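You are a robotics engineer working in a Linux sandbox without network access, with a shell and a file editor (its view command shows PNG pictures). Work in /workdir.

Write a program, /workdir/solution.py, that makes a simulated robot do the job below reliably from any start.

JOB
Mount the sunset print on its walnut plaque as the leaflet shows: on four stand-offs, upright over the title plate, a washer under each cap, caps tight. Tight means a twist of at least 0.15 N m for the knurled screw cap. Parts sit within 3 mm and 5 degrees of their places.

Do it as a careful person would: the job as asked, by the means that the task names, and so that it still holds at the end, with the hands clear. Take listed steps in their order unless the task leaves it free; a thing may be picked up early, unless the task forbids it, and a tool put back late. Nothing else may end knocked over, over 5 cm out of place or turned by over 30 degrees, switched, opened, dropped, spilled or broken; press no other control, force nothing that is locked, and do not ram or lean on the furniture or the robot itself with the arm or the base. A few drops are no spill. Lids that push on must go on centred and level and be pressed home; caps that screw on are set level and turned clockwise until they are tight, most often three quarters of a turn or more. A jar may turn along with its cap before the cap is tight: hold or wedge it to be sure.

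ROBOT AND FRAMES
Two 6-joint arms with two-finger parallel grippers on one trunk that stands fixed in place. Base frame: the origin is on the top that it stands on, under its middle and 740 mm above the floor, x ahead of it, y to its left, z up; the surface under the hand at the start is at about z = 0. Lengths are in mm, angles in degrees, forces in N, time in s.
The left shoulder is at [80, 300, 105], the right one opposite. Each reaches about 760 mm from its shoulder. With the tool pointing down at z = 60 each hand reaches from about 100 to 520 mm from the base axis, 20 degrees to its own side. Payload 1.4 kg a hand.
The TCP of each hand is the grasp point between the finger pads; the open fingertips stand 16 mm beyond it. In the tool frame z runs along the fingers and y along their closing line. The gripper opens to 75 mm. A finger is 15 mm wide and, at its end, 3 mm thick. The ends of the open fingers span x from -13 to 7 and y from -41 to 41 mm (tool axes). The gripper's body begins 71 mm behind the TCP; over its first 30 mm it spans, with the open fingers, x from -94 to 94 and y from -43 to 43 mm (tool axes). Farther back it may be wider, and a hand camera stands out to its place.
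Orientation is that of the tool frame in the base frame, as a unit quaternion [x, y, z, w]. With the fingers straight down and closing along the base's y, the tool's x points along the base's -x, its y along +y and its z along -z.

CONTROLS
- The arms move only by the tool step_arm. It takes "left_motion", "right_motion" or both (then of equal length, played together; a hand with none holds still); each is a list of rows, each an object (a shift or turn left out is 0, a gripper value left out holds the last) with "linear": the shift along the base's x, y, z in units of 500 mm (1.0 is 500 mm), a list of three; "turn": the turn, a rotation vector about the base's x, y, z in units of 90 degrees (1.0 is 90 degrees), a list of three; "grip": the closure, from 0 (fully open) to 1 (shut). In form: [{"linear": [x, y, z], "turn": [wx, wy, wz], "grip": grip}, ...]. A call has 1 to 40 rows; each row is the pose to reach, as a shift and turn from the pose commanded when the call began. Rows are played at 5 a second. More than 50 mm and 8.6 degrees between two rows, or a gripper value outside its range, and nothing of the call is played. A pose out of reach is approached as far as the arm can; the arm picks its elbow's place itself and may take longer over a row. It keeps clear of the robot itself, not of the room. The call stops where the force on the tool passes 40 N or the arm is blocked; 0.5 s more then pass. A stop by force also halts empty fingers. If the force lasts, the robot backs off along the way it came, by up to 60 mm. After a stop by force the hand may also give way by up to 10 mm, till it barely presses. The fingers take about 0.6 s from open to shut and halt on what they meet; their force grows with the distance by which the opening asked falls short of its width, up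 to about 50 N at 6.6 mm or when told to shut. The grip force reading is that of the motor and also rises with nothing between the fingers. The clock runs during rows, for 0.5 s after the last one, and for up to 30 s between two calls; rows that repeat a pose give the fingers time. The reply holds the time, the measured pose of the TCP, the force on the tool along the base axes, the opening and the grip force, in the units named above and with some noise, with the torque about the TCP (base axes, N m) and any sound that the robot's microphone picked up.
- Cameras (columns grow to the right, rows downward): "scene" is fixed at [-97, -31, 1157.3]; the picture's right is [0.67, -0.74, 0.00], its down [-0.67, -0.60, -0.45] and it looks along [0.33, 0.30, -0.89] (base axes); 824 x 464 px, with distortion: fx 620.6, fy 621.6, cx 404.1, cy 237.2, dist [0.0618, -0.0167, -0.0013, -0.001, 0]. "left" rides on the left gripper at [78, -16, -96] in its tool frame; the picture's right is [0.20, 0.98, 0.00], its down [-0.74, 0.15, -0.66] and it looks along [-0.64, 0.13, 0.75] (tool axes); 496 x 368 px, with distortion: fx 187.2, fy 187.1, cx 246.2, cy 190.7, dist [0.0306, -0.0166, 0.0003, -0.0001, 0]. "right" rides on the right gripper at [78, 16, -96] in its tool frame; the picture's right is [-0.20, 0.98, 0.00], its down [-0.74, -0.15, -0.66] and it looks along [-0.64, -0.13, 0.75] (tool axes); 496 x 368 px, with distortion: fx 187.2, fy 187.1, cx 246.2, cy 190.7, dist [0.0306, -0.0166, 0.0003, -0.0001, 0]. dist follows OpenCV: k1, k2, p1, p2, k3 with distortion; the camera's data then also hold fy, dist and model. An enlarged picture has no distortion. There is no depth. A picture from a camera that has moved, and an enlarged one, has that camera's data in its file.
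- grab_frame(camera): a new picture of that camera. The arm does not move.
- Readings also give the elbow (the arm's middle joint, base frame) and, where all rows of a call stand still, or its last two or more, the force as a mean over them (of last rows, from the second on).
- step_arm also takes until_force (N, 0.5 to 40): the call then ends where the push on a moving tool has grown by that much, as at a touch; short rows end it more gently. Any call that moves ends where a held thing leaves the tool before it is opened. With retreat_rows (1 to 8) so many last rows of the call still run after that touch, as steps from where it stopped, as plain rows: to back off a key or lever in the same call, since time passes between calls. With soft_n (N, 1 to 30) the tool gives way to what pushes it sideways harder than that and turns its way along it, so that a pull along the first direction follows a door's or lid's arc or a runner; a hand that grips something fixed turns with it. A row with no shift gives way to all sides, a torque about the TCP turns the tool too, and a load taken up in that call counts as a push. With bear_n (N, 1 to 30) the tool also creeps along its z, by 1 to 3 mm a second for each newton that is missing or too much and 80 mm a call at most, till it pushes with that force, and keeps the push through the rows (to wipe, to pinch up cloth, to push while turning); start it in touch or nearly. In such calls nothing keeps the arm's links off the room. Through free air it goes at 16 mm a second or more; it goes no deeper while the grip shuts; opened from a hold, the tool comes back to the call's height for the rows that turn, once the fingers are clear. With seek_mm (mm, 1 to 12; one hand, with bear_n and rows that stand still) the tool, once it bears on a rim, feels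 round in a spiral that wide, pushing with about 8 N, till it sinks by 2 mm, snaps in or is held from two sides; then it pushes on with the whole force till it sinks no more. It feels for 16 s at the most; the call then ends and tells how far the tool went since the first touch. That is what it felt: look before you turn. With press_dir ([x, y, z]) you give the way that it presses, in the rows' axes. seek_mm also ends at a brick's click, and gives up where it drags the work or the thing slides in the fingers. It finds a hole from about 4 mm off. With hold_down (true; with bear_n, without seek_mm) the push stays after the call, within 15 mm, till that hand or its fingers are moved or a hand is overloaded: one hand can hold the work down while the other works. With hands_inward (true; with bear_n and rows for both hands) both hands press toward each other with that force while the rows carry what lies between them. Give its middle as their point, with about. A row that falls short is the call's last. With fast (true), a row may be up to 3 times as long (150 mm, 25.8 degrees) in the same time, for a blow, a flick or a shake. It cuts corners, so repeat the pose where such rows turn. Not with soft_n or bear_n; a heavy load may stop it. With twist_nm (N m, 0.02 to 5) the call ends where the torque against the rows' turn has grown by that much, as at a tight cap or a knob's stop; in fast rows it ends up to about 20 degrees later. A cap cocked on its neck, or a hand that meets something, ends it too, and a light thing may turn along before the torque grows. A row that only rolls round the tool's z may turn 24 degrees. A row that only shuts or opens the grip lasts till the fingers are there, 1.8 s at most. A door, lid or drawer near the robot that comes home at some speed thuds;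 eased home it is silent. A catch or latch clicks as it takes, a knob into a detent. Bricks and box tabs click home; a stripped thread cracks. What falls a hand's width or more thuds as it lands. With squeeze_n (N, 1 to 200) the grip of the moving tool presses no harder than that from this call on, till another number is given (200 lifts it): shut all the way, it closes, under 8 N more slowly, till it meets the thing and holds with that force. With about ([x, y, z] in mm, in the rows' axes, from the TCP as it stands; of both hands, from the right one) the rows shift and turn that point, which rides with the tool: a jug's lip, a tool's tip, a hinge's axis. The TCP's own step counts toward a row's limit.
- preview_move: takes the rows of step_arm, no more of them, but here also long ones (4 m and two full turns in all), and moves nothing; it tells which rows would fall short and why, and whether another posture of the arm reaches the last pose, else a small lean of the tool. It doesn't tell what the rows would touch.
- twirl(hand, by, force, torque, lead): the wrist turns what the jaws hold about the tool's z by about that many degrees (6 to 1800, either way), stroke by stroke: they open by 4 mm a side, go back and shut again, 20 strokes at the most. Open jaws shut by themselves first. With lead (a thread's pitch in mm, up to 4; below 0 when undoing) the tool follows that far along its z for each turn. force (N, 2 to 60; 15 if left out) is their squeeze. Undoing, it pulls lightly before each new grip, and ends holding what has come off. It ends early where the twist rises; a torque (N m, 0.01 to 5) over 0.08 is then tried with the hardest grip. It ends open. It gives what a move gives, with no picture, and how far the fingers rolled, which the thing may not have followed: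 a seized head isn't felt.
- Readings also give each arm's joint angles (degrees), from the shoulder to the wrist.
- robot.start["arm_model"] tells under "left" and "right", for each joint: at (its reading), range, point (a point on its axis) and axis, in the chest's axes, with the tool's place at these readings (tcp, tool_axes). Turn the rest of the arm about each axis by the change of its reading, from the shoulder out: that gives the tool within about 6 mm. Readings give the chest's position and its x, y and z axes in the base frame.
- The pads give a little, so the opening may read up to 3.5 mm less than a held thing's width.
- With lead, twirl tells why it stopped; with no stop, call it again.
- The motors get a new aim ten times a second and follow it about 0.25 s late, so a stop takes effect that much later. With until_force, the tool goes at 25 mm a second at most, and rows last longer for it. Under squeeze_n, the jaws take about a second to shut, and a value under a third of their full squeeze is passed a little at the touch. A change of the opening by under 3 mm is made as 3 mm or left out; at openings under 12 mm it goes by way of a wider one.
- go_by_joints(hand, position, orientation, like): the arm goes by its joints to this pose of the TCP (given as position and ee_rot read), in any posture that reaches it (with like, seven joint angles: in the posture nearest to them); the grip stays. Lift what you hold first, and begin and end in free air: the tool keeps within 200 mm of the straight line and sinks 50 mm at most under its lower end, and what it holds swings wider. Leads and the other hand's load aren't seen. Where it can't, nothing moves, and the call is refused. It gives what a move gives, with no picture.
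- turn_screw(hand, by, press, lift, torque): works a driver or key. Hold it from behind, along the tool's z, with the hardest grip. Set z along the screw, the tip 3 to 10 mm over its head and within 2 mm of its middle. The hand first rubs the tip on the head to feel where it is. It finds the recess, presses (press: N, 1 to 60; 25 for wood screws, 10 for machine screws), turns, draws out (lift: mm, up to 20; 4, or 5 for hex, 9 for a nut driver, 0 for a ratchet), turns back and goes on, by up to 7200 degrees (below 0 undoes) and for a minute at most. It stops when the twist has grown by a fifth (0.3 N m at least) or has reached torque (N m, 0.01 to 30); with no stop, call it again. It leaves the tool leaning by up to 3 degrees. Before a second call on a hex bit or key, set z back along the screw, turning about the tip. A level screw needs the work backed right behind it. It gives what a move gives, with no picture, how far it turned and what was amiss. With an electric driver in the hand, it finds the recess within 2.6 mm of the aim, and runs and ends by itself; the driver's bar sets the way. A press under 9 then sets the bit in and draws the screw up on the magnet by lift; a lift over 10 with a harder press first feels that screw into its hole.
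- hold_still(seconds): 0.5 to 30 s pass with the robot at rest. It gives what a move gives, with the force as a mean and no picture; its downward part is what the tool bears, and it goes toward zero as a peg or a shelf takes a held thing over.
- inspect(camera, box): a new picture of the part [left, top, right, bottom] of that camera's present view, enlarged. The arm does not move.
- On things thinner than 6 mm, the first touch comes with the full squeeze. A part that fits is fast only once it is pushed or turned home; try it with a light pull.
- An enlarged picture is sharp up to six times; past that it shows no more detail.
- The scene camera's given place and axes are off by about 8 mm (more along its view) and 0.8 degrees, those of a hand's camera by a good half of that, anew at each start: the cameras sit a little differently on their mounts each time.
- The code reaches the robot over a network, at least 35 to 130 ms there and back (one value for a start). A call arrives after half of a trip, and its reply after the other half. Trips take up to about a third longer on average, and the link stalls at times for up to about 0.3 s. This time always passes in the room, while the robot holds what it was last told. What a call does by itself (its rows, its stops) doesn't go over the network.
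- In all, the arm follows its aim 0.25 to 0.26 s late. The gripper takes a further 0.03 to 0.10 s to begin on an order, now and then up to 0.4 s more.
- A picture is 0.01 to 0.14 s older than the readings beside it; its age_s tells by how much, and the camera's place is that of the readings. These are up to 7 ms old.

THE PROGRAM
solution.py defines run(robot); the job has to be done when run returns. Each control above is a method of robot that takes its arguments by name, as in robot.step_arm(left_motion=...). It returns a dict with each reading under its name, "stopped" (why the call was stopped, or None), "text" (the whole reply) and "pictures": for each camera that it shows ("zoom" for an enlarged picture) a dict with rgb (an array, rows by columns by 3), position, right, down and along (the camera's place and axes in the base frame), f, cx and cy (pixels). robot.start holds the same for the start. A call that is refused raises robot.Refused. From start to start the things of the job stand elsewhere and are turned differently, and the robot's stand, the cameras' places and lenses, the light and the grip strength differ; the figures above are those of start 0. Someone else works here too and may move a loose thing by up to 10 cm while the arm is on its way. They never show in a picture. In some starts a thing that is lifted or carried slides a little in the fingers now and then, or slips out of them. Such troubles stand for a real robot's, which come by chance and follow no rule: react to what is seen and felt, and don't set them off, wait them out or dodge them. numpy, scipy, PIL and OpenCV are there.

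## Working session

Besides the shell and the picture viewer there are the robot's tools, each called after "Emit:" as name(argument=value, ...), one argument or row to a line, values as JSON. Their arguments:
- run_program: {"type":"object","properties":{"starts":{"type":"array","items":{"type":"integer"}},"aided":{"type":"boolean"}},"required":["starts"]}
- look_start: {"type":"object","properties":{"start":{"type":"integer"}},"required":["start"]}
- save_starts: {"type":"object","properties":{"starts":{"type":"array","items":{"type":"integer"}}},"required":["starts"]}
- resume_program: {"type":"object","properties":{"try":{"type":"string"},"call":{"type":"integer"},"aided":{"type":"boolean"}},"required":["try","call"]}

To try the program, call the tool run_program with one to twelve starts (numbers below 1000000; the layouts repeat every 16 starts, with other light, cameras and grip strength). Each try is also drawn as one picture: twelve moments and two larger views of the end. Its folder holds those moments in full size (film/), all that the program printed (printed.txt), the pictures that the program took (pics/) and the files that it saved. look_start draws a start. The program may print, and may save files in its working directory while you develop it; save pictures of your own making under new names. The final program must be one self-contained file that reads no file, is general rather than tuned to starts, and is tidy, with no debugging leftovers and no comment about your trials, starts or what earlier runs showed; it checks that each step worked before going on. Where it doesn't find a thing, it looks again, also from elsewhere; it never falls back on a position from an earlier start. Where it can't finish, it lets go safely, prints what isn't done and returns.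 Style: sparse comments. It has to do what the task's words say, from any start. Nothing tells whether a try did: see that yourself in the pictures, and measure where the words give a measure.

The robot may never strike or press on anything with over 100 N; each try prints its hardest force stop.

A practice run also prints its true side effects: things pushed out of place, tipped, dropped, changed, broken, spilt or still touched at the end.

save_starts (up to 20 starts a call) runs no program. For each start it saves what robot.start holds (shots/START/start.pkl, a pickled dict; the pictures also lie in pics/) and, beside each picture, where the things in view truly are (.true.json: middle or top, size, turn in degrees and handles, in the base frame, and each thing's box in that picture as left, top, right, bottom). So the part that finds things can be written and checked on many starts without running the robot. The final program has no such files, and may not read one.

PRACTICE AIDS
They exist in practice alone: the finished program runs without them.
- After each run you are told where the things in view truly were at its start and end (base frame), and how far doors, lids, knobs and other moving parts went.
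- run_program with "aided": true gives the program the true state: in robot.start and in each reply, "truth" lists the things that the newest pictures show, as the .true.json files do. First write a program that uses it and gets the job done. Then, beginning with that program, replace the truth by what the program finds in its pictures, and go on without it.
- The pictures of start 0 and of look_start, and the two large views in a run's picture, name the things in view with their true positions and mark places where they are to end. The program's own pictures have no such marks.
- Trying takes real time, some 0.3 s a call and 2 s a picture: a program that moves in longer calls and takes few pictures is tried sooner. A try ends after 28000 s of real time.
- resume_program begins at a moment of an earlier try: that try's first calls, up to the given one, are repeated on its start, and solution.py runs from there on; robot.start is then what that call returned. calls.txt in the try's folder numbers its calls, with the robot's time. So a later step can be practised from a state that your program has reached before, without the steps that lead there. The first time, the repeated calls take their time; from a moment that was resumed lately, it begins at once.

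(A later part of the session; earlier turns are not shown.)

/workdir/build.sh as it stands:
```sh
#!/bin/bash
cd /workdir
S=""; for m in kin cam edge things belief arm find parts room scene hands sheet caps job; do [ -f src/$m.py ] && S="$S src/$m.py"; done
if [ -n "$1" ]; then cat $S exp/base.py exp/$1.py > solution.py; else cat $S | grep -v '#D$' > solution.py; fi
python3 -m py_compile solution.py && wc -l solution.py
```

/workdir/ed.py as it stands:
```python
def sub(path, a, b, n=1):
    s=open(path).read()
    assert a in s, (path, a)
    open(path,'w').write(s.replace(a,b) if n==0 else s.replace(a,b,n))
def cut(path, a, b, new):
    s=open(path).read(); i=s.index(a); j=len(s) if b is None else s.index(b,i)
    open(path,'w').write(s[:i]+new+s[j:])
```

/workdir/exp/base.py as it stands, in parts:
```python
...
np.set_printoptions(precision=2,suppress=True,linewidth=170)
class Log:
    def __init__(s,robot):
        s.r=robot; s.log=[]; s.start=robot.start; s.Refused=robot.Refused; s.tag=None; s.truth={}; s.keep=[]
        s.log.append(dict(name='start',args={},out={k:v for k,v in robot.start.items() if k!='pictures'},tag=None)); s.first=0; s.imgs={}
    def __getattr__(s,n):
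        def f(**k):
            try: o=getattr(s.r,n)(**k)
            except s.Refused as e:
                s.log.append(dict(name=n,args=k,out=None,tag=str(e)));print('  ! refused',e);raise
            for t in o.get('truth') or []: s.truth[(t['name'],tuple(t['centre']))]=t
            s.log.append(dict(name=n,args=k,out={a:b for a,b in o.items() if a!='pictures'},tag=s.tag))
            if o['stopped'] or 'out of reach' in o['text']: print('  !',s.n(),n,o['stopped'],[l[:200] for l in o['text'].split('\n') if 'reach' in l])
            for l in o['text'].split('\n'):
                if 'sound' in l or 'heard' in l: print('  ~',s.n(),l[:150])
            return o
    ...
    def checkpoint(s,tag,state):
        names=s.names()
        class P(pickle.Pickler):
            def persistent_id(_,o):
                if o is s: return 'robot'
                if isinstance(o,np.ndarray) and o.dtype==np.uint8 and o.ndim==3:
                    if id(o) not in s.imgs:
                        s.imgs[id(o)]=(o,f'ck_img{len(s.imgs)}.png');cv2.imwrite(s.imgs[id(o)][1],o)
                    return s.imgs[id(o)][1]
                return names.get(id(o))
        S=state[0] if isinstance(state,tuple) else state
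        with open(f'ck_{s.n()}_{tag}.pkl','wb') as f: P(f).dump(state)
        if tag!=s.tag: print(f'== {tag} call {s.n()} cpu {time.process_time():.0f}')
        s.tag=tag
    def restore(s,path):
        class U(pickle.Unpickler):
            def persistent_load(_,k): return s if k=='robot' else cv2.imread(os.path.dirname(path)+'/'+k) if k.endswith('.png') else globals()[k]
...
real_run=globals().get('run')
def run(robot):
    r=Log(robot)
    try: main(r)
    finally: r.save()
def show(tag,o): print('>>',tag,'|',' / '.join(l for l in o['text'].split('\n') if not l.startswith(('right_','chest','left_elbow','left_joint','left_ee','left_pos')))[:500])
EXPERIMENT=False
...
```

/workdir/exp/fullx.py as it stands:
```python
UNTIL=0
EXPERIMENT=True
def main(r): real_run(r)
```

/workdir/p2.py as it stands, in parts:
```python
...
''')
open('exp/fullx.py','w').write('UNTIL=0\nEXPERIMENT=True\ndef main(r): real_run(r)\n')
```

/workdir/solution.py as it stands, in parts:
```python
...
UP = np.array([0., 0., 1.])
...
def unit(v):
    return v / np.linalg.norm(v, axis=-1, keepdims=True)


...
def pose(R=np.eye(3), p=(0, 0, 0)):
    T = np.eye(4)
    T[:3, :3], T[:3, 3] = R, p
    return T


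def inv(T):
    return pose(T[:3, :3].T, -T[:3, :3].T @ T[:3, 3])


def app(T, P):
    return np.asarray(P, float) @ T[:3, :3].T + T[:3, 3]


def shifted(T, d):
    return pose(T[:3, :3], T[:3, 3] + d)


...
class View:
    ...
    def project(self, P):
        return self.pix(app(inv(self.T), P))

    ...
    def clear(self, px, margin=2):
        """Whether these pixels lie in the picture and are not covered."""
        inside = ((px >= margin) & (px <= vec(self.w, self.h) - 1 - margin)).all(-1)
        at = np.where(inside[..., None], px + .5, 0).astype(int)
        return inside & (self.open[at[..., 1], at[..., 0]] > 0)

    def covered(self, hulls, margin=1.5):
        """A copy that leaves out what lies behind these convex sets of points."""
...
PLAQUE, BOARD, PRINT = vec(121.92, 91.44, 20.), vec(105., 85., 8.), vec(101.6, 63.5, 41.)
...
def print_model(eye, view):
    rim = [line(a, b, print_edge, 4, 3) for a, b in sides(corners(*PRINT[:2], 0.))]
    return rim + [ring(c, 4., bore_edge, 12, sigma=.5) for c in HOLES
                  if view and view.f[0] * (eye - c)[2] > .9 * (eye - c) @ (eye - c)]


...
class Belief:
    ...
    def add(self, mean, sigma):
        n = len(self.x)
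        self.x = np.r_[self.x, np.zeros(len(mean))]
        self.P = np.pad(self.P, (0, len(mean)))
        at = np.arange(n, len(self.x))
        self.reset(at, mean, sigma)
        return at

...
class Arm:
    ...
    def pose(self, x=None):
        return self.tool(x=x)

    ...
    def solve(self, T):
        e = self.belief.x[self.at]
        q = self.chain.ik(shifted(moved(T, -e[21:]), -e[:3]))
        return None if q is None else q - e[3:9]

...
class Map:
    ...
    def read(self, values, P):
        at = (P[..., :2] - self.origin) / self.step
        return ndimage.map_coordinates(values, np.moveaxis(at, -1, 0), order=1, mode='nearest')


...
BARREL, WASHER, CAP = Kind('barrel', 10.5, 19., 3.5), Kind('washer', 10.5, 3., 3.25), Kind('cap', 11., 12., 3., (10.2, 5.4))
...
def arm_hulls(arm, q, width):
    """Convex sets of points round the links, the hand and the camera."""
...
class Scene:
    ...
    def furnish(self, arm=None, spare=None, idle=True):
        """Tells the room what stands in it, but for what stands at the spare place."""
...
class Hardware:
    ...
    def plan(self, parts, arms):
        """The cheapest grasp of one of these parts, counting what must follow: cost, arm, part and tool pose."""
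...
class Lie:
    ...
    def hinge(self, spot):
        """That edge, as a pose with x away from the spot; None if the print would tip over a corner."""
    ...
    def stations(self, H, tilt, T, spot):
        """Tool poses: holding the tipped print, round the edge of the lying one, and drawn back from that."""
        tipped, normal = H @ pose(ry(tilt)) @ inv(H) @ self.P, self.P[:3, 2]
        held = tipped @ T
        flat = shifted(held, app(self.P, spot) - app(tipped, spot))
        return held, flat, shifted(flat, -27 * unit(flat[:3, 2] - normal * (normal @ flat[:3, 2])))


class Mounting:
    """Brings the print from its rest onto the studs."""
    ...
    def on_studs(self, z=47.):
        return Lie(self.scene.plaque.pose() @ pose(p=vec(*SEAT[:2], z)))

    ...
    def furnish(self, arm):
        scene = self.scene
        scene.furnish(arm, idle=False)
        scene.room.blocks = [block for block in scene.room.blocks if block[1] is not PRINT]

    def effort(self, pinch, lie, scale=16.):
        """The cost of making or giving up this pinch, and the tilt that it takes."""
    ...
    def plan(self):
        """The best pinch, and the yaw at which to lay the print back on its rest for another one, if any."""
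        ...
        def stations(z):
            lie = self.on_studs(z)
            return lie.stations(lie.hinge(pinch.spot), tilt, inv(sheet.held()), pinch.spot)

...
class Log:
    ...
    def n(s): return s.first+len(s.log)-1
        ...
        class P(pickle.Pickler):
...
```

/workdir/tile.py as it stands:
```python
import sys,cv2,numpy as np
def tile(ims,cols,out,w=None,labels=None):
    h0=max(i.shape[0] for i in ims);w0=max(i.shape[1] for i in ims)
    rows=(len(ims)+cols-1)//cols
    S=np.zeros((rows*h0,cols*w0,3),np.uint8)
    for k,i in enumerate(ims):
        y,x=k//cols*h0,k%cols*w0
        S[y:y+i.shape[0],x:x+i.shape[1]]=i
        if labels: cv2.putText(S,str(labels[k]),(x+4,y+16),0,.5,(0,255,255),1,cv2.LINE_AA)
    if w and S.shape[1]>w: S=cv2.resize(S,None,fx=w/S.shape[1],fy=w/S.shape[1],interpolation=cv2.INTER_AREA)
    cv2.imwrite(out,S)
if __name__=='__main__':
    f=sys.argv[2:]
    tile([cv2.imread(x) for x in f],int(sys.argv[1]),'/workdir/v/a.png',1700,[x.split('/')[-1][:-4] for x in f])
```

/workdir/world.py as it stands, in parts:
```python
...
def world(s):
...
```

```bash
cd /workdir && cat > lint.py <<'EOF'
import dis,builtins,sys,types,ast,re
import numpy as np,cv2,scipy.ndimage,itertools,math,functools,copy,contextlib,pickle,os,time,traceback
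from scipy.spatial.transform import Rotation
src=open('solution.py').read();code=compile(src,'s','exec');G={'__name__':'sol'};exec(code,G)
stores=set();loads={};gl={}
def walk(c):
    for i in dis.get_instructions(c):
        if i.opname in('STORE_ATTR','STORE_NAME','STORE_GLOBAL'): stores.add(i.argval)
        if i.opname in('LOAD_ATTR','LOAD_METHOD'): loads.setdefault(i.argval,c.co_name)
        if i.opname in('LOAD_GLOBAL','LOAD_NAME'): gl.setdefault(i.argval,c.co_name)
    for k in c.co_consts:
        if isinstance(k,types.CodeType): walk(k)
walk(code)
known=set()
for m in(np,np.ndarray,np.linalg,np.random,np.random.Generator,cv2,scipy.ndimage,itertools,math,functools,copy,contextlib,Rotation,list,dict,set,str,np.ufunc,pickle,os,os.path,time,traceback,pickle.Pickler): known|=set(dir(m))
print('globals?',{n:w for n,w in gl.items() if n not in G and not hasattr(builtins,n) and n not in stores})
print('attrs?',{n:w for n,w in loads.items() if n not in stores and n not in known})
print('unused',sorted(n for n in stores if n not in loads and n not in gl and not n.startswith('__')))
EOF
python3 lint.py; cat > t1.py <<'EOF'
exec(open('dev.py').read());exec(open('world.py').read())
for s in range(16):
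    S=world(s);S.rest=shifted(S.print.pose(),-PRINT[2]*UP);S.parts=[p for p in S.parts if p.kind is not BARREL];S.stack=[39.]*4
    M=Mounting(S);t=time.time()
    try: p,y=M.plan()
    except Setback as e: print(s,e);continue
    if y is not None:
        S.belief.x[S.print.at[2]]=y;S.belief.x[S.print.at[:2]]=S.rest[:2,3];p,y=M.plan()
    M.furnish(p.arm);lie=M.on_studs();c,tilt=M.effort(p,lie,12.)
    if tilt:
        held=lie.stations(lie.hinge(p.spot),tilt,p.T,p.spot)[0];q=p.arm.solve(held);v=S.overhead.given.covered(arm_hulls(p.arm,q,1.))
        rim=app(held@inv(p.T),np.concatenate([e.P for e in print_model(UP,None)]))
        sight=unit(lie.P[:3,3]-v.T[:3,3])
        print('   ',s,'tilt',tilt,'q',q.round(),'vis %.2f'%v.clear(v.project(rim)).mean(),'aslant %.0f'%math.degrees(math.acos(-sight[2])),'dist %.0f'%np.linalg.norm(lie.P[:3,3]-v.T[:3,3]),'%.1fs'%(time.time()-t))
EOF
python3 t1.py
```

```text
globals? {}
attrs? {'equations': 'hand_faces', '__traceback__': 'carry_out'}
unused ['glob', 'io', 'persistent_id', 'persistent_load', 'restore', 'show', 'sys']
print plan ('l', 1, 28, 0, 1.0) None 0.2 0.8 3.3 3.3
    0 tilt 10.0 q [ 83.   0. 160. -12. -78. -32.] vis 0.94 aslant 29 dist 1265 2.1s
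print plan ('l', 1, -55, 0, 1.0) 315.0 0.6 1.3 inf 10.9
print plan ('l', 0, 20, 45, 1.0) None 0.9 1.3 5.3 5.3
    1 tilt 24.0 q [ 77.  11. 120.  69. -72.  38.] vis 0.86 aslant 71 dist 1191 22.1s
print plan ('r', 2, -20, -30, 1.0) None 0.4 1.9 1.8 1.8
    2 tilt 14.0 q [ 31.  10. 153. -59.  28.  76.] vis 0.95 aslant 21 dist 1086 3.3s
print plan ('l', 1, -55, 30, 1.0) 330.0 1.0 2.5 inf 9.8
print plan ('l', 0, 20, 60, 1.0) None 1.5 1.9 4.0 4.0
    3 tilt 18.0 q [114.  -7. 166. -51. -59. -59.] vis 0.89 aslant 24 dist 1247 20.8s
print plan ('r', 2, -20, 0, 1.0) None 0.1 0.5 3.1 3.1
    4 tilt 18.0 q [ 16. -17. 160. -16.  58.  58.] vis 0.58 aslant 63 dist 1734 3.3s
print plan ('l', 1, 0, -15, -1.0) None 1.6 2.6 3.3 3.3
    5 tilt 18.0 q [-15.  24. 116.  69.  70. -35.] vis 0.91 aslant 21 dist 1237 2.1s
print plan ('l', 1, 0, 30, 1.0) None 0.4 1.9 1.5 1.5
    6 tilt 10.0 q [ 82.  16. 158. -62. -67. -64.] vis 0.89 aslant 72 dist 1371 1.6s
print plan ('l', 1, 55, 0, 1.0) None 0.6 4.7 4.6 4.6
    7 tilt 24.0 q [ 23.  24. 108.  75. -63.  30.] vis 0.94 aslant 11 dist 1108 17.3s
print plan ('l', 1, 55, 15, 1.0) None 0.7 1.8 2.7 2.7
    8 tilt 10.0 q [ 89.   0. 169. -43. -73. -52.] vis 0.93 aslant 53 dist 1224 2.0s
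print plan ('l', 2, 0, 15, -1.0) 195.0 1.6 2.9 inf 12.5
print plan ('l', 2, 20, 45, 1.0) None 0.9 2.4 7.2 7.2
    9 tilt 30.0 q [ 77.   7. 117.  75. -68.  42.] vis 0.84 aslant 19 dist 1149 16.7s
print plan ('l', 1, 55, 0, 1.0) None 0.6 1.3 2.6 2.6
    10 tilt 14.0 q [ 76. -11. 166. -21. -70. -47.] vis 0.92 aslant 55 dist 1227 2.1s
print plan ('l', 2, 20, -30, 1.0) 210.0 0.4 5.0 inf 16.2
print plan ('l', 2, -20, 15, 1.0) 165.0 0.2 2.4 inf 11.3
print plan ('l', 1, 28, -15, 1.0) None 0.2 1.2 2.8 2.8
    12 tilt 14.0 q [ 85.  19. 132.  65. -73.  33.] vis 0.91 aslant 42 dist 789 1.9s
print plan ('r', 2, 20, 0, 1.0) None 0.1 2.4 2.4 2.4
    13 tilt 18.0 q [ 27.  15. 128. -14.  60.  55.] vis 0.94 aslant 24 dist 1037 2.9s
print plan ('l', 2, 0, 15, -1.0) 195.0 1.6 3.9 inf 5.1
print plan ('l', 2, 20, 15, 1.0) None 0.2 0.6 2.1 2.1
    14 tilt 6.0 q [ 97.  17. 167. -74. -73. -69.] vis 0.91 aslant 67 dist 1348 22.3s
print plan ('r', 2, -20, -15, 1.0) None 0.2 4.6 1.6 1.6
    15 tilt 14.0 q [ 27.  19. 134. -39.  55.  66.] vis 0.96 aslant 20 dist 1027 42.1s
```

```bash
cd /workdir && python3 - <<'EOF'
from ed import *
B='exp/base.py'
sub(B,"        def f(**k):\n","        def f(**k):\n            if time.time()-T0>LIMIT*60: raise Enough('real time is up')\n")
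sub(B,"class Log:","T0=time.time();LIMIT=45;CAPS=4\nclass Enough(Exception): pass\nclass Log:")
sub(B,"    try: main(r)\n","    try: main(r)\n    except Enough as e: print('ENOUGH',e,r.n(),f'{(time.time()-T0)/60:.0f} min')\n")
sub(B,"cpu {time.process_time():.0f}')","cpu {time.process_time():.0f} real {(time.time()-T0)/60:.1f}')")
sub(B,"        s.tag=tag\n","        s.tag=tag\n        if tag=='Caps' and state[1][0][1].loose is None and 4-len(state[1][0][1].studs)>=CAPS: raise Enough('caps')\n")
open('exp/fullx.py','w').write('UNTIL=0\nEXPERIMENT=True;CAPS=1;LIMIT=42\ndef main(r): real_run(r)\n')
EOF
./build.sh fullx
```

```text
2468 solution.py
```

Emit:
run_program(
  starts=[0,1,2,3,4,6,7,8,9,10,13,14],
)

```text
start 0: the program ran to its end; ended at 593 s after 319 calls; force stops 0; side effects: jig transfer was pushed out of place; so print is still touched; picture: runs/022_start0/film.png
truly, at the start (base frame, mm): walnut plaque middle [299.0, 420.0, 25.0], turned -91.0 degrees; sunset metal print middle [376.0, 707.0, 41.0], turned -85.0 degrees; stand-off barrel middle [337.0, 209.0, 18.0], turned 7.0 degrees; nylon washer middle [266.0, 227.0, 19.0], turned -169.0 degrees; stand-off barrel middle [471.0, 286.0, 10.0], turned 172.0 degrees; nylon washer middle [277.0, 176.0, 19.0], turned -169.0 degrees; stand-off barrel middle [153.0, 254.0, 10.0], turned -2.0 degrees; nylon washer middle [287.0, 125.0, 19.0], turned -169.0 degrees; stand-off barrel middle [400.0, 12.0, 10.0], turned 48.0 degrees; nylon washer middle [297.0, 74.0, 19.0], turned -169.0 degrees; knurled screw cap middle [164.0, 497.0, 6.0], turned 69.0 degrees; knurled screw cap middle [444.0, 546.0, 6.0], turned -31.0 degrees; knurled screw cap middle [158.0, 77.0, 6.0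], turned -35.0 degrees; knurled screw cap middle [490.0, 138.0, 6.0], turned 176.0 degrees; hardware board middle [338.0, 162.0, 10.0], turned -79.0 degrees; window frame middle [463.0, -160.0, 14.0], turned -92.0 degrees
truly, at the end (base frame, mm): walnut plaque middle [42.0, 731.0, 25.0], turned -67.0 degrees; sunset metal print middle [92.0, 564.0, 118.0], turned -171.0 degrees; stand-off barrel middle [128.0, 674.0, 30.0], turned 62.0 degrees; nylon washer middle [214.0, 80.0, 19.0], turned 176.0 degrees; stand-off barrel middle [40.0, 637.0, 30.0], turned 15.0 degrees; nylon washer middle [210.0, 28.0, 19.0], turned 175.0 degrees; stand-off barrel middle [-27.0, 795.0, 30.0], turned 14.0 degrees; nylon washer middle [206.0, -25.0, 19.0], turned 155.0 degrees; stand-off barrel middle [61.0, 832.0, 30.0], turned -39.0 degrees; nylon washer middle [203.0, -77.0, 19.0], turned 174.0 degrees; knurled screw cap middle [123.0, 482.0, 6.0], turned 115.0 degrees; knurled screw cap middle [444.0, 546.0, 6.0], turned -31.0 degrees; knurled screw cap middle [158.0, 77.0, 6.0], turned -35.0 degrees; knurled screw cap middle [490.0, 138.0, 6.0], turned 176.0 degrees; small photo panel middle [283.0, -622.0, 18.0], turned -88.0 degrees; register board middle [298.0, -430.0, 15.0], turned -90.0 degrees
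heet 15.0 0.00 0 [0. 0. 0. 0. 0. 0.]
      sheet -15.0 0.00 0 [0. 0. 0. 0. 0. 0.]
      sheet 0.0 0.99 89 [23.94 13.73 -6.13 -1.48  2.48 -1.28]
    sheet [ 2.66 28.75  2.31 -2.67  0.76 -1.25]
    plaque [None, None]
search 1
SETBACK the plaque is not where it was ['step', 'hang', 'measure', 'views']
      sheet 0.0 0.00 0 [0. 0. 0. 0. 0. 0.]
      sheet 0.0 0.86 71 [-1.8   1.11  0.71 -0.24 -0.04 -0.98]
    sheet [ 0.63 27.43  2.54 -2.65  0.75 -2.25]
    plaque [None, (np.float64(0.55), 113)]
      sheet 0.0 0.00 0 [0. 0. 0. 0. 0. 0.]
      sheet 0.0 0.89 74 [-0.79  1.04  0.21 -0.19  0.04 -0.84]
    sheet [-1.15 27.2   2.65 -2.62  0.68 -3.13]
    plaque [None, None]
search 2
SETBACK no clear path ['step', 'hang', 'measure', 'views', 'find_plaque', 'search', 'park', 'travel']
      sheet 0.0 0.00 0 [0. 0. 0. 0. 0. 0.]
      sheet 0.0 0.53 43 [-0.58  1.23  0.27 -0.08 -0.01 -0.62]
      sheet 0.0 0.00 0 [0. 0. 0. 0. 0. 0.]
      sheet 7.0 0.00 0 [0. 0. 0. 0. 0. 0.]
      sheet -7.0 0.00 0 [0. 0. 0. 0. 0. 0.]
      sheet 15.0 0.00 0 [0. 0. 0. 0. 0. 0.]
      sheet -15.0 0.00 0 [0. 0. 0. 0. 0. 0.]
      sheet 0.0 0.52 44 [-1.55  1.14  0.52 -0.18  0.03 -1.26]
      sheet 7.0 0.54 45 [-1.81  0.12  0.53 -0.2   0.05 -1.49]
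      sheet -7.0 0.51 42 [-0.5   3.39  0.37 -0.05 -0.01 -0.6 ]
      sheet 15.0 0.54 45 [-1.63  1.2   0.55 -0.1   0.02 -0.9 ]
      sheet -15.0 0.25 28 [ 18.32 -25.92  -0.56   8.51  -4.14  12.34]
    sheet [-1.15 27.2   2.65 -2.62  0.68 -3.13]
SETBACK the print is not in the fingers ['recover', 'measure']
search 3
  found print 0.00 0 [ 48. 264.  41.] [0. 0. 1.]
SETBACK the print is not to be seen ['step', 'find']
search 4
  found anew 8.0 [15.34 -3.39  0.    0.    0.    4.59]
  found anew 20.0 [-241.62  299.77    0.      0.      0.     21.78]
  found print 0.00 0 [216. 952.  41.] [0. 0. 1.]
SETBACK the print is not to be seen ['step', 'find']
search 5
  found print 0.00 0 [144. 304.  41.] [0. 0. 1.]
SETBACK the print is not to be seen ['step', 'find']
search 6
  found anew 8.0 [-16.62 -38.     0.     0.     0.    -7.76]
  found anew 8.0 [ -75.52 -122.8     0.      0.      0.    -11.4 ]
  found print 0.00 0 [   8. -640.   41.] [0. 0. 1.]
SETBACK the print is not to be seen ['step', 'find']
search 7
  found anew 20.0 [-14.33  15.31   0.     0.     0.     1.63]
  found print 0.02 1 [141.82 985.46  22.8 ] [-0.26 -0.06  0.96]
SETBACK the print is not to be seen ['step', 'find']
Not done: the print, the washers, the caps (the print is not to be seen).

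start 1: the program ran to its end; ended at 618 s after 328 calls; force stops 0; side effects: none; picture: runs/022_start1/film.png
truly, at the start (base frame, mm): walnut plaque middle [270.0, 391.0, 25.0], turned -67.0 degrees; sunset metal print middle [385.0, 696.0, 41.0], turned -103.0 degrees; stand-off barrel middle [182.0, 163.0, 10.0], turned 97.0 degrees; nylon washer middle [265.0, 188.0, 19.0], turned -180.0 degrees; stand-off barrel middle [425.0, 186.0, 10.0], turned -90.0 degrees; nylon washer middle [265.0, 136.0, 19.0], turned -180.0 degrees; stand-off barrel middle [351.0, 99.0, 18.0], turned 166.0 degrees; nylon washer middle [265.0, 84.0, 19.0], turned -180.0 degrees; stand-off barrel middle [536.0, 185.0, 10.0], turned -151.0 degrees; nylon washer middle [265.0, 32.0, 19.0], turned -180.0 degrees; knurled screw cap middle [456.0, 332.0, 6.0], turned 3.0 degrees; knurled screw cap middle [197.0, -2.0, 6.0], turned 130.0 degrees; knurled screw cap middle [441.0, 79.0, 6.0], turned -69.0 degrees; knurled screw cap middle [370.0, 23.0, 14.0], turned -89.0 degrees; window frame middle [463.0, -210.0, 14.0], turned -92.0 degrees; transfer card middle [291.0, -205.0, 14.0], turned -87.0 degrees
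truly, at the end (base frame, mm): walnut plaque middle [270.0, 391.0, 25.0], turned -67.0 degrees; sunset metal print middle [385.0, 696.0, 41.0], turned -103.0 degrees; stand-off barrel middle [201.0, 455.0, 30.0], turned 7.0 degrees; nylon washer middle [265.0, 188.0, 19.0], turned -180.0 degrees; stand-off barrel middle [425.0, 186.0, 10.0], turned -90.0 degrees; nylon washer middle [265.0, 136.0, 19.0], turned -180.0 degrees; stand-off barrel middle [290.0, 492.0, 30.0], turned 174.0 degrees; nylon washer middle [265.0, 84.0, 19.0], turned -180.0 degrees; stand-off barrel middle [268.0, 297.0, 30.0], turned 54.0 degrees; nylon washer middle [265.0, 32.0, 19.0], turned -180.0 degrees; knurled screw cap middle [456.0, 332.0, 6.0], turned 3.0 degrees; knurled screw cap middle [197.0, -2.0, 6.0], turned 130.0 degrees; knurled screw cap middle [441.0, 79.0, 6.0], turned -69.0 degrees; small photo panel middle [283.0, -672.0, 18.0], turned -88.0 degrees; register board middle [298.0, -480.0, 15.0], turned -90.0 degrees; small photo panel middle [283.0, -760.0, 18.0], turned -93.0 degrees
iss [-6.14 -1.5  18.95]
    plaque (np.float64(0.88), 322) [0.09 0.08 0.  ] [-0.55 -0.71 -0.2   0.01  0.04  0.09]
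    held 0.94 [-0.89  0.68  9.66] [ 0.2   0.68 -0.55] 0.0
    miss [-0.18  0.06  5.1 ]
  dip 6.8 [ 0.06  0.69  0.57 -0.28  0.73  0.64] [ 0.4 -1.6  0.7]
  check 0.86 95 z 28.9 [-0.46  0.55 -0.63  0.18  0.12  0.06]
pick barrel left [179.74 163.1    9.5 ] 0.4 of 2
  seen barrel 0.90 [ 1.35 -0.32  1.34] [0. 0. 1.]
  shut 20.0 [ 0.24 -0.21  0.04  0.03  0.15 -0.18] [ 1.3 -2.3  1.4]
seat 0 330 -0.0
    plaque (np.float64(0.77), 209) [-0.01  0.08  0.  ] [ 0.19 -0.49 -0.24 -0.14 -0.49 -0.  ]
    held 0.97 [-1.13  0.75 12.01] [-0.06  0.75 -0.04] -0.0
    miss [-2.7  -0.25 17.62]
    plaque (np.float64(0.79), 205) [ 0.14 -0.    0.  ] [-0.18 -0.48 -0.81 -0.16 -0.47  0.  ]
    held 0.93 [-1.16  0.72 12.07] [-0.09  0.72  0.03] -0.1
    miss [-0.34  0.03  3.65]
  dip 5.7 [ 0.2   0.83  0.61 -0.43 -0.59  0.34] [ 1.2 -0.7  2. ]
  check 0.84 92 z 29.6 [ 0.58 -0.03  0.1  -0.04 -0.03 -0.15]
pick barrel left [348.22  98.06  17.5 ] 0.8 of 1
  seen barrel 0.87 [3.05 1.33 1.29] [0. 0. 1.]
  shut 19.0 [ 0.53 -0.2   0.65 -0.26 -0.07  0.32] [ 4.3 -2.6 -0.5]
seat 3 330 0.2
    plaque (np.float64(0.76), 295) [0.11 0.04 0.  ] [-0.27 -0.19 -0.14 -0.22 -0.16  0.  ]
    held 1.00 [-1.18  0.68 12.63] [-0.77  0.68 -0.03] -0.2
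    miss [-2.5   0.59 18.79]
    plaque (np.float64(0.73), 242) [ 0.15 -0.11  0.  ] [-0.3  -0.04 -0.22 -0.25 -0.1   0.04]
    held 0.97 [-1.24  0.68 12.76] [-0.83  0.68  0.1 ] -0.1
    miss [0.07 0.14 3.75]
  dip 6.5 [-0.39  1.01  0.71 -0.59 -0.5  -0.57] [1.  0.9 1.2]
  check 0.85 93 z 29.7 [-0.05  0.18  0.23  0.03  0.05  0.11]
search 1
SETBACK no barrel can be seen and reached ['step', 'pick']
search 2
SETBACK no barrel can be seen and reached ['step', 'pick']
search 3
SETBACK no barrel can be seen and reached ['step', 'pick']
search 4
SETBACK no barrel can be seen and reached ['step', 'pick']
search 5
SETBACK no barrel can be seen and reached ['step', 'pick']
search 6
SETBACK no barrel can be seen and reached ['step', 'pick']
search 7
SETBACK no barrel can be seen and reached ['step', 'pick']
search 8
SETBACK no barrel can be seen and reached ['step', 'pick']
search 9
SETBACK no barrel can be seen and reached ['step', 'pick']
search 10
SETBACK no barrel can be seen and reached ['step', 'pick']
search 11
SETBACK no barrel can be seen and reached ['step', 'pick']
Not done: the stand-offs, the print, the washers, the caps (no barrel can be seen and reached).

start 2: the program ran to its end; ended at 526 s after 304 calls; force stops 0; side effects: none; picture: runs/022_start2/film.png
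truly, at the start (base frame, mm): walnut plaque middle [314.0, 90.0, 25.0], turned -90.0 degrees; sunset metal print middle [243.0, 412.0, 41.0], turned -51.0 degrees; stand-off barrel middle [464.0, -34.0, 10.0], turned -166.0 degrees; nylon washer middle [265.0, -112.0, 19.0], turned -180.0 degrees; stand-off barrel middle [308.0, -306.0, 10.0], turned -16.0 degrees; nylon washer middle [265.0, -164.0, 19.0], turned -180.0 degrees; stand-off barrel middle [447.0, 137.0, 10.0], turned -49.0 degrees; nylon washer middle [265.0, -216.0, 19.0], turned -180.0 degrees; stand-off barrel middle [499.0, -323.0, 10.0], turned 83.0 degrees; nylon washer middle [265.0, -268.0, 19.0], turned -180.0 degrees; knurled screw cap middle [147.0, 39.0, 6.0], turned 38.0 degrees; knurled screw cap middle [537.0, -163.0, 6.0], turned -40.0 degrees; knurled screw cap middle [311.0, -178.0, 14.0], turned 153.0 degrees; knurled screw cap middle [149.0, -120.0, 6.0], turned -164.0 degrees; hardware board middle [323.0, -190.0, 10.0], turned -90.0 degrees; window frame middle [463.0, -510.0, 14.0], turned -92.0 degrees
truly, at the end (base frame, mm): walnut plaque middle [315.0, 90.0, 25.0], turned -90.0 degrees; sunset metal print middle [488.0, -283.0, 9.0], turned -103.0 degrees; stand-off barrel middle [372.0, 4.0, 30.0], turned -141.0 degrees; nylon washer middle [265.0, -112.0, 19.0], turned -180.0 degrees; stand-off barrel middle [372.0, 176.0, 30.0], turned -168.0 degrees; nylon washer middle [265.0, -164.0, 19.0], turned -180.0 degrees; stand-off barrel middle [275.0, 176.0, 30.0], turned -175.0 degrees; nylon washer middle [265.0, -216.0, 19.0], turned -180.0 degrees; stand-off barrel middle [275.0, 4.0, 30.0], turned 125.0 degrees; nylon washer middle [265.0, -268.0, 19.0], turned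 -180.0 degrees; knurled screw cap middle [147.0, 39.0, 6.0], turned 38.0 degrees; knurled screw cap middle [311.0, -178.0, 14.0], turned 153.0 degrees; knurled screw cap middle [149.0, -120.0, 6.0], turned -164.0 degrees; print rest middle [243.0, 412.0, 20.0], turned -54.0 degrees; transfer card middle [291.0, -505.0, 14.0], turned -87.0 degrees; register board middle [298.0, -780.0, 15.0], turned -90.0 degrees
5  1.39  7.79]]
    plaque [None, (np.float64(0.66), 49)]
      sheet 0.0 0.00 0 [0. 0. 0. 0. 0. 0.]
      sheet 0.0 0.54 25 [-0.81 -0.11 -0.06 -0.02  0.1   0.07]
      sheet 0.0 0.00 0 [0. 0. 0. 0. 0. 0.]
      sheet 7.0 0.00 0 [ 0.  0.  0.  0. -0. -0.]
      sheet -7.0 0.00 0 [0. 0. 0. 0. 0. 0.]
      sheet 15.0 0.00 0 [ 0.  0.  0.  0. -0. -0.]
      sheet -15.0 0.00 0 [ 0.  0.  0.  0.  0. -0.]
      sheet 0.0 0.36 18 [ 5.75  0.94  7.55  4.69 -0.69 -4.52]
      sheet 7.0 0.32 24 [ 5.5   7.24 -1.87 -0.94 -7.57  3.88]
      sheet -7.0 0.22 12 [-3.66  0.22 -0.57  0.03  0.49  0.02]
      sheet 15.0 0.44 15 [-0.29 -0.09 -0.36 -0.22  0.07  0.05]
      sheet -15.0 0.52 31 [-4.7  13.21  0.08  1.45  2.96  3.96]
    sheet [ -9.89 -34.87  -0.58  -9.73   0.94   8.75]
SETBACK the print is not in the fingers ['step', 'hang', 'measure']
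search 3
  ! 281 step_arm stopped in row 20 (right hand): the held thing left the tool; the commanded pose is now the measured one []
SETBACK stopped in row 20 (right hand): the held thing left the tool; the commanded pose is now the measured one ['step', 'find', 'search', 'park', 'travel', 'follow', 'play']
search 4
  found print 0.96 239 [ 489.04 -283.36    7.83] [-0.01 -0.08  1.  ]
print plan ('l', 0, -20, -60, -1.0) None 3.0 inf inf inf
SETBACK the print cannot be grasped where it lies ['step', 'take', 'plan']
print plan ('l', 0, -20, -60, -1.0) None 3.0 inf inf inf
SETBACK the print cannot be grasped where it lies ['step', 'take', 'plan']
print plan ('l', 0, -20, -60, -1.0) None 3.0 inf inf inf
SETBACK the print cannot be grasped where it lies ['step', 'take', 'plan']
print plan ('l', 0, -20, -60, -1.0) None 3.0 inf inf inf
SETBACK the print cannot be grasped where it lies ['step', 'take', 'plan']
print plan ('l', 0, -20, -60, -1.0) None 3.0 inf inf inf
SETBACK the print cannot be grasped where it lies ['step', 'take', 'plan']
print plan ('l', 0, -20, -60, -1.0) None 3.0 inf inf inf
SETBACK the print cannot be grasped where it lies ['step', 'take', 'plan']
print plan ('l', 0, -20, -60, -1.0) None 3.0 inf inf inf
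SETBACK the print cannot be grasped where it lies ['step', 'take', 'plan']
print plan ('l', 0, -20, -60, -1.0) None 3.0 inf inf inf
SETBACK the print cannot be grasped where it lies ['step', 'take', 'plan']
print plan ('l', 0, -20, -60, -1.0) None 3.0 inf inf inf
SETBACK the print cannot be grasped where it lies ['step', 'take', 'plan']
Not done: the print, the washers, the caps (the print cannot be grasped where it lies).

start 3: the program ran to its end; ended at 424 s after 221 calls; force stops 0; side effects: none; picture: runs/022_start3/film.png
truly, at the start (base frame, mm): walnut plaque middle [188.0, 568.0, 25.0], turned -7.0 degrees; sunset metal print middle [212.0, 795.0, 41.0], turned -89.0 degrees; stand-off barrel middle [318.0, 310.0, 18.0], turned -57.0 degrees; nylon washer middle [253.0, 400.0, 19.0], turned -179.0 degrees; stand-off barrel middle [352.0, 587.0, 10.0], turned -111.0 degrees; stand-off barrel middle [409.0, 171.0, 10.0], turned -129.0 degrees; stand-off barrel middle [150.0, 414.0, 10.0], turned -82.0 degrees; nylon washer middle [255.0, 244.0, 19.0], turned -179.0 degrees; knurled screw cap middle [407.0, 221.0, 10.0], turned 76.0 degrees; knurled screw cap middle [325.0, 228.0, 14.0], turned -118.0 degrees; knurled screw cap middle [297.0, 171.0, 6.0], turned -65.0 degrees; knurled screw cap middle [167.0, 267.0, 6.0], turned -64.0 degrees; hardware board middle [312.0, 323.0, 10.0], turned -89.0 degrees; leaflet middle [587.0, -330.0, 133.0], turned -90.0 degrees; register board middle [248.0, -330.0, 15.0], turned -90.0 degrees; window frame middle [413.0, -60.0, 14.0], turned -92.0 degrees
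truly, at the end (base frame, mm): walnut plaque middle [188.0, 568.0, 25.0], turned -7.0 degrees; sunset metal print middle [251.0, 815.0, 41.0], turned -94.0 degrees; stand-off barrel middle [109.0, 635.0, 30.0], turned -154.0 degrees; nylon washer middle [253.0, 400.0, 19.0], turned -179.0 degrees; stand-off barrel middle [99.0, 539.0, 30.0], turned -52.0 degrees; nylon washer middle [254.0, 348.0, 19.0], turned -179.0 degrees; stand-off barrel middle [280.0, 614.0, 30.0], turned 6.0 degrees; nylon washer middle [255.0, 296.0, 19.0], turned -179.0 degrees; stand-off barrel middle [268.0, 518.0, 30.0], turned 39.0 degrees; nylon washer middle [256.0, 244.0, 19.0], turned -179.0 degrees; knurled screw cap middle [407.0, 221.0, 10.0], turned 76.0 degrees; knurled screw cap middle [325.0, 228.0, 14.0], turned -118.0 degrees; knurled screw cap middle [297.0, 171.0, 6.0], turned -65.0 degrees; small photo panel middle [233.0, -522.0, 18.0], turned -88.0 degrees; small photo panel middle [233.0, -610.0, 18.0], turned -93.0 degrees; panel rest middle [233.0, -610.0, 9.0], turned -90.0 degrees
25.28  10.67]
    sheet [0. 0. 0. 0. 0. 0.]
SETBACK the print is not in the fingers ['step', 'take', 'measure']
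search 1
  found print 0.93 208 [249.11 789.17  43.52] [ 0.01 -0.01  1.  ]
print plan ('l', 2, -20, 0, 1.0) 270.0 0.1 1.9 inf 23.4
  print seen [None, (np.float64(0.97), 138)] [0.47 0.37 0.   0.   0.   0.22]
  shut 0.0 tilt 30.0 [-0.08 -0.05  2.5   0.2   0.1   0.03] [ 0.8 -0.5 -1.7]
      sheet 0.0 0.00 0 [0. 0. 0. 0. 0. 0.]
      sheet 0.0 0.33 33 [ 10.69 -10.2   -5.64  -5.81   1.24  -3.97]
      sheet 0.0 0.00 0 [0. 0. 0. 0. 0. 0.]
      sheet 7.0 0.00 0 [0. 0. 0. 0. 0. 0.]
      sheet -7.0 0.00 0 [0. 0. 0. 0. 0. 0.]
      sheet 15.0 0.00 0 [0. 0. 0. 0. 0. 0.]
      sheet -15.0 0.00 0 [0. 0. 0. 0. 0. 0.]
      sheet 0.0 0.33 36 [10.34 -9.83 -5.69 -5.89  1.19 -4.14]
      sheet 7.0 0.30 34 [  6.7  -10.36  -5.3   -5.82   1.73  -3.07]
      sheet -7.0 0.33 36 [ 10.99 -10.4   -5.37  -5.88   1.01  -4.42]
      sheet 15.0 0.32 37 [18.52 -4.23 -8.78 -6.38  1.98 -2.92]
      sheet -15.0 0.35 38 [19.78 -4.53 -8.6  -6.39  1.74 -3.48]
    sheet [0. 0. 0. 0. 0. 0.]
SETBACK the print is not in the fingers ['step', 'take', 'measure']
search 2
  found print 1.00 80 [251.14 827.88  24.65] [ 0.01 -0.08  1.  ]
print plan ('l', 0, -20, -60, -1.0) None 3.0 inf inf inf
SETBACK the print cannot be grasped where it lies ['step', 'take', 'plan']
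print plan ('l', 0, -20, -60, -1.0) None 3.0 inf inf inf
SETBACK the print cannot be grasped where it lies ['step', 'take', 'plan']
print plan ('l', 0, -20, -60, -1.0) None 3.0 inf inf inf
SETBACK the print cannot be grasped where it lies ['step', 'take', 'plan']
print plan ('l', 0, -20, -60, -1.0) None 3.0 inf inf inf
SETBACK the print cannot be grasped where it lies ['step', 'take', 'plan']
print plan ('l', 0, -20, -60, -1.0) None 3.0 inf inf inf
SETBACK the print cannot be grasped where it lies ['step', 'take', 'plan']
print plan ('l', 0, -20, -60, -1.0) None 3.0 inf inf inf
SETBACK the print cannot be grasped where it lies ['step', 'take', 'plan']
print plan ('l', 0, -20, -60, -1.0) None 3.0 inf inf inf
SETBACK the print cannot be grasped where it lies ['step', 'take', 'plan']
print plan ('l', 0, -20, -60, -1.0) None 3.0 inf inf inf
SETBACK the print cannot be grasped where it lies ['step', 'take', 'plan']
print plan ('l', 0, -20, -60, -1.0) None 3.0 inf inf inf
SETBACK the print cannot be grasped where it lies ['step', 'take', 'plan']
Not done: the print, the washers, the caps (the print cannot be grasped where it lies).

start 4: the program ran to its end; ended at 668 s after 372 calls; force stops 0; side effects: jig transfer tipped; jig transfer on the floor; jig frame was pushed out of place; jig transfer was pushed out of place; so print is still touched; picture: runs/022_start4/film.png
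truly, at the start (base frame, mm): walnut plaque middle [222.0, 14.0, 25.0], turned -100.0 degrees; sunset metal print middle [252.0, 292.0, 41.0], turned -63.0 degrees; stand-off barrel middle [454.0, -143.0, 10.0], turned -46.0 degrees; nylon washer middle [265.0, -212.0, 19.0], turned -180.0 degrees; nylon washer middle [265.0, -264.0, 19.0], turned -180.0 degrees; stand-off barrel middle [448.0, -327.0, 10.0], turned -127.0 degrees; nylon washer middle [265.0, -316.0, 19.0], turned -180.0 degrees; stand-off barrel middle [122.0, -417.0, 10.0], turned -115.0 degrees; nylon washer middle [265.0, -368.0, 19.0], turned -180.0 degrees; knurled screw cap middle [424.0, -80.0, 6.0], turned -139.0 degrees; knurled screw cap middle [340.0, -403.0, 10.0], turned -135.0 degrees; knurled screw cap middle [486.0, -102.0, 6.0], turned 89.0 degrees; knurled screw cap middle [544.0, -375.0, 6.0], turned -48.0 degrees; hardware board middle [323.0, -290.0, 10.0], turned -90.0 degrees; print rest middle [252.0, 292.0, 20.0], turned -66.0 degrees; leaflet middle [621.0, -24.0, 133.0], turned -87.0 degrees
truly, at the end (base frame, mm): walnut plaque middle [222.0, 14.0, 25.0], turned -100.0 degrees; sunset metal print middle [17.0, -558.0, 117.0], turned 5.0 degrees; stand-off barrel middle [168.0, -63.0, 30.0], turned -155.0 degrees; stand-off barrel middle [199.0, 106.0, 30.0], turned 142.0 degrees; stand-off barrel middle [293.0, 89.0, 30.0], turned 52.0 degrees; nylon washer middle [175.0, -301.0, 19.0], turned 163.0 degrees; nylon washer middle [159.0, -351.0, 19.0], turned 163.0 degrees; knurled screw cap middle [424.0, -80.0, 6.0], turned -139.0 degrees; knurled screw cap middle [265.0, -431.0, 6.0], turned 72.0 degrees; knurled screw cap middle [486.0, -102.0, 6.0], turned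 89.0 degrees; knurled screw cap middle [544.0, -375.0, 6.0], turned -48.0 degrees; print rest middle [252.0, 292.0, 20.0], turned -66.0 degrees; hardware board middle [237.0, -294.0, 10.0], turned -108.0 degrees; register board middle [290.0, -886.0, 15.0], turned -85.0 degrees
3 -0.16 -0.33  0.53  0.39] [-1.2 -3.2 -0.2]
  check 0.90 99 z 29.5 [ 0.31  0.12 -0.02  0.13  0.71 -0.01]
== Mounting call 174 cpu 17 real 6.0
print plan ('r', 2, -20, 0, 1.0) None 0.1 0.5 2.8 2.8
  print seen [None, (np.float64(0.86), 127)] [ 0.03  0.05  0.    0.    0.   -0.06]
  shut 0.5 tilt 10.0 [ 1.25 -1.32  1.57  0.13 -0.16 -0.37] [ 4.1  3.6 -1.3]
      sheet 0.0 0.00 0 [0. 0. 0. 0. 0. 0.]
      sheet 0.0 0.41 54 [-4.29  2.37 -1.77 -0.46 -0.37  0.49]
      sheet 0.0 0.00 0 [0. 0. 0. 0. 0. 0.]
      sheet 7.0 0.00 0 [ 0.  0.  0.  0. -0. -0.]
      sheet -7.0 0.00 0 [ 0.  0.  0.  0. -0. -0.]
      sheet 15.0 0.00 0 [0. 0. 0. 0. 0. 0.]
      sheet -15.0 0.00 0 [0. 0. 0. 0. 0. 0.]
      sheet 0.0 0.41 54 [-4.92  4.21 -2.36 -0.36 -0.56  0.28]
      sheet 7.0 0.36 43 [11.55 14.65  0.89 -2.54  3.47 -2.26]
      sheet -7.0 0.43 52 [10.    1.7   0.84 -1.55  2.32  4.24]
      sheet 15.0 0.40 50 [11.56 -0.44  1.3  -1.48  2.3   4.21]
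      sheet -15.0 0.43 53 [10.42  2.11  0.81 -1.51  2.28  3.87]
    sheet [0. 0. 0. 0. 0. 0.]
SETBACK the print is not in the fingers ['step', 'take', 'measure']
search 2
  found anew 8.0 [-68.66 -17.18   0.     0.     0.   -26.68]
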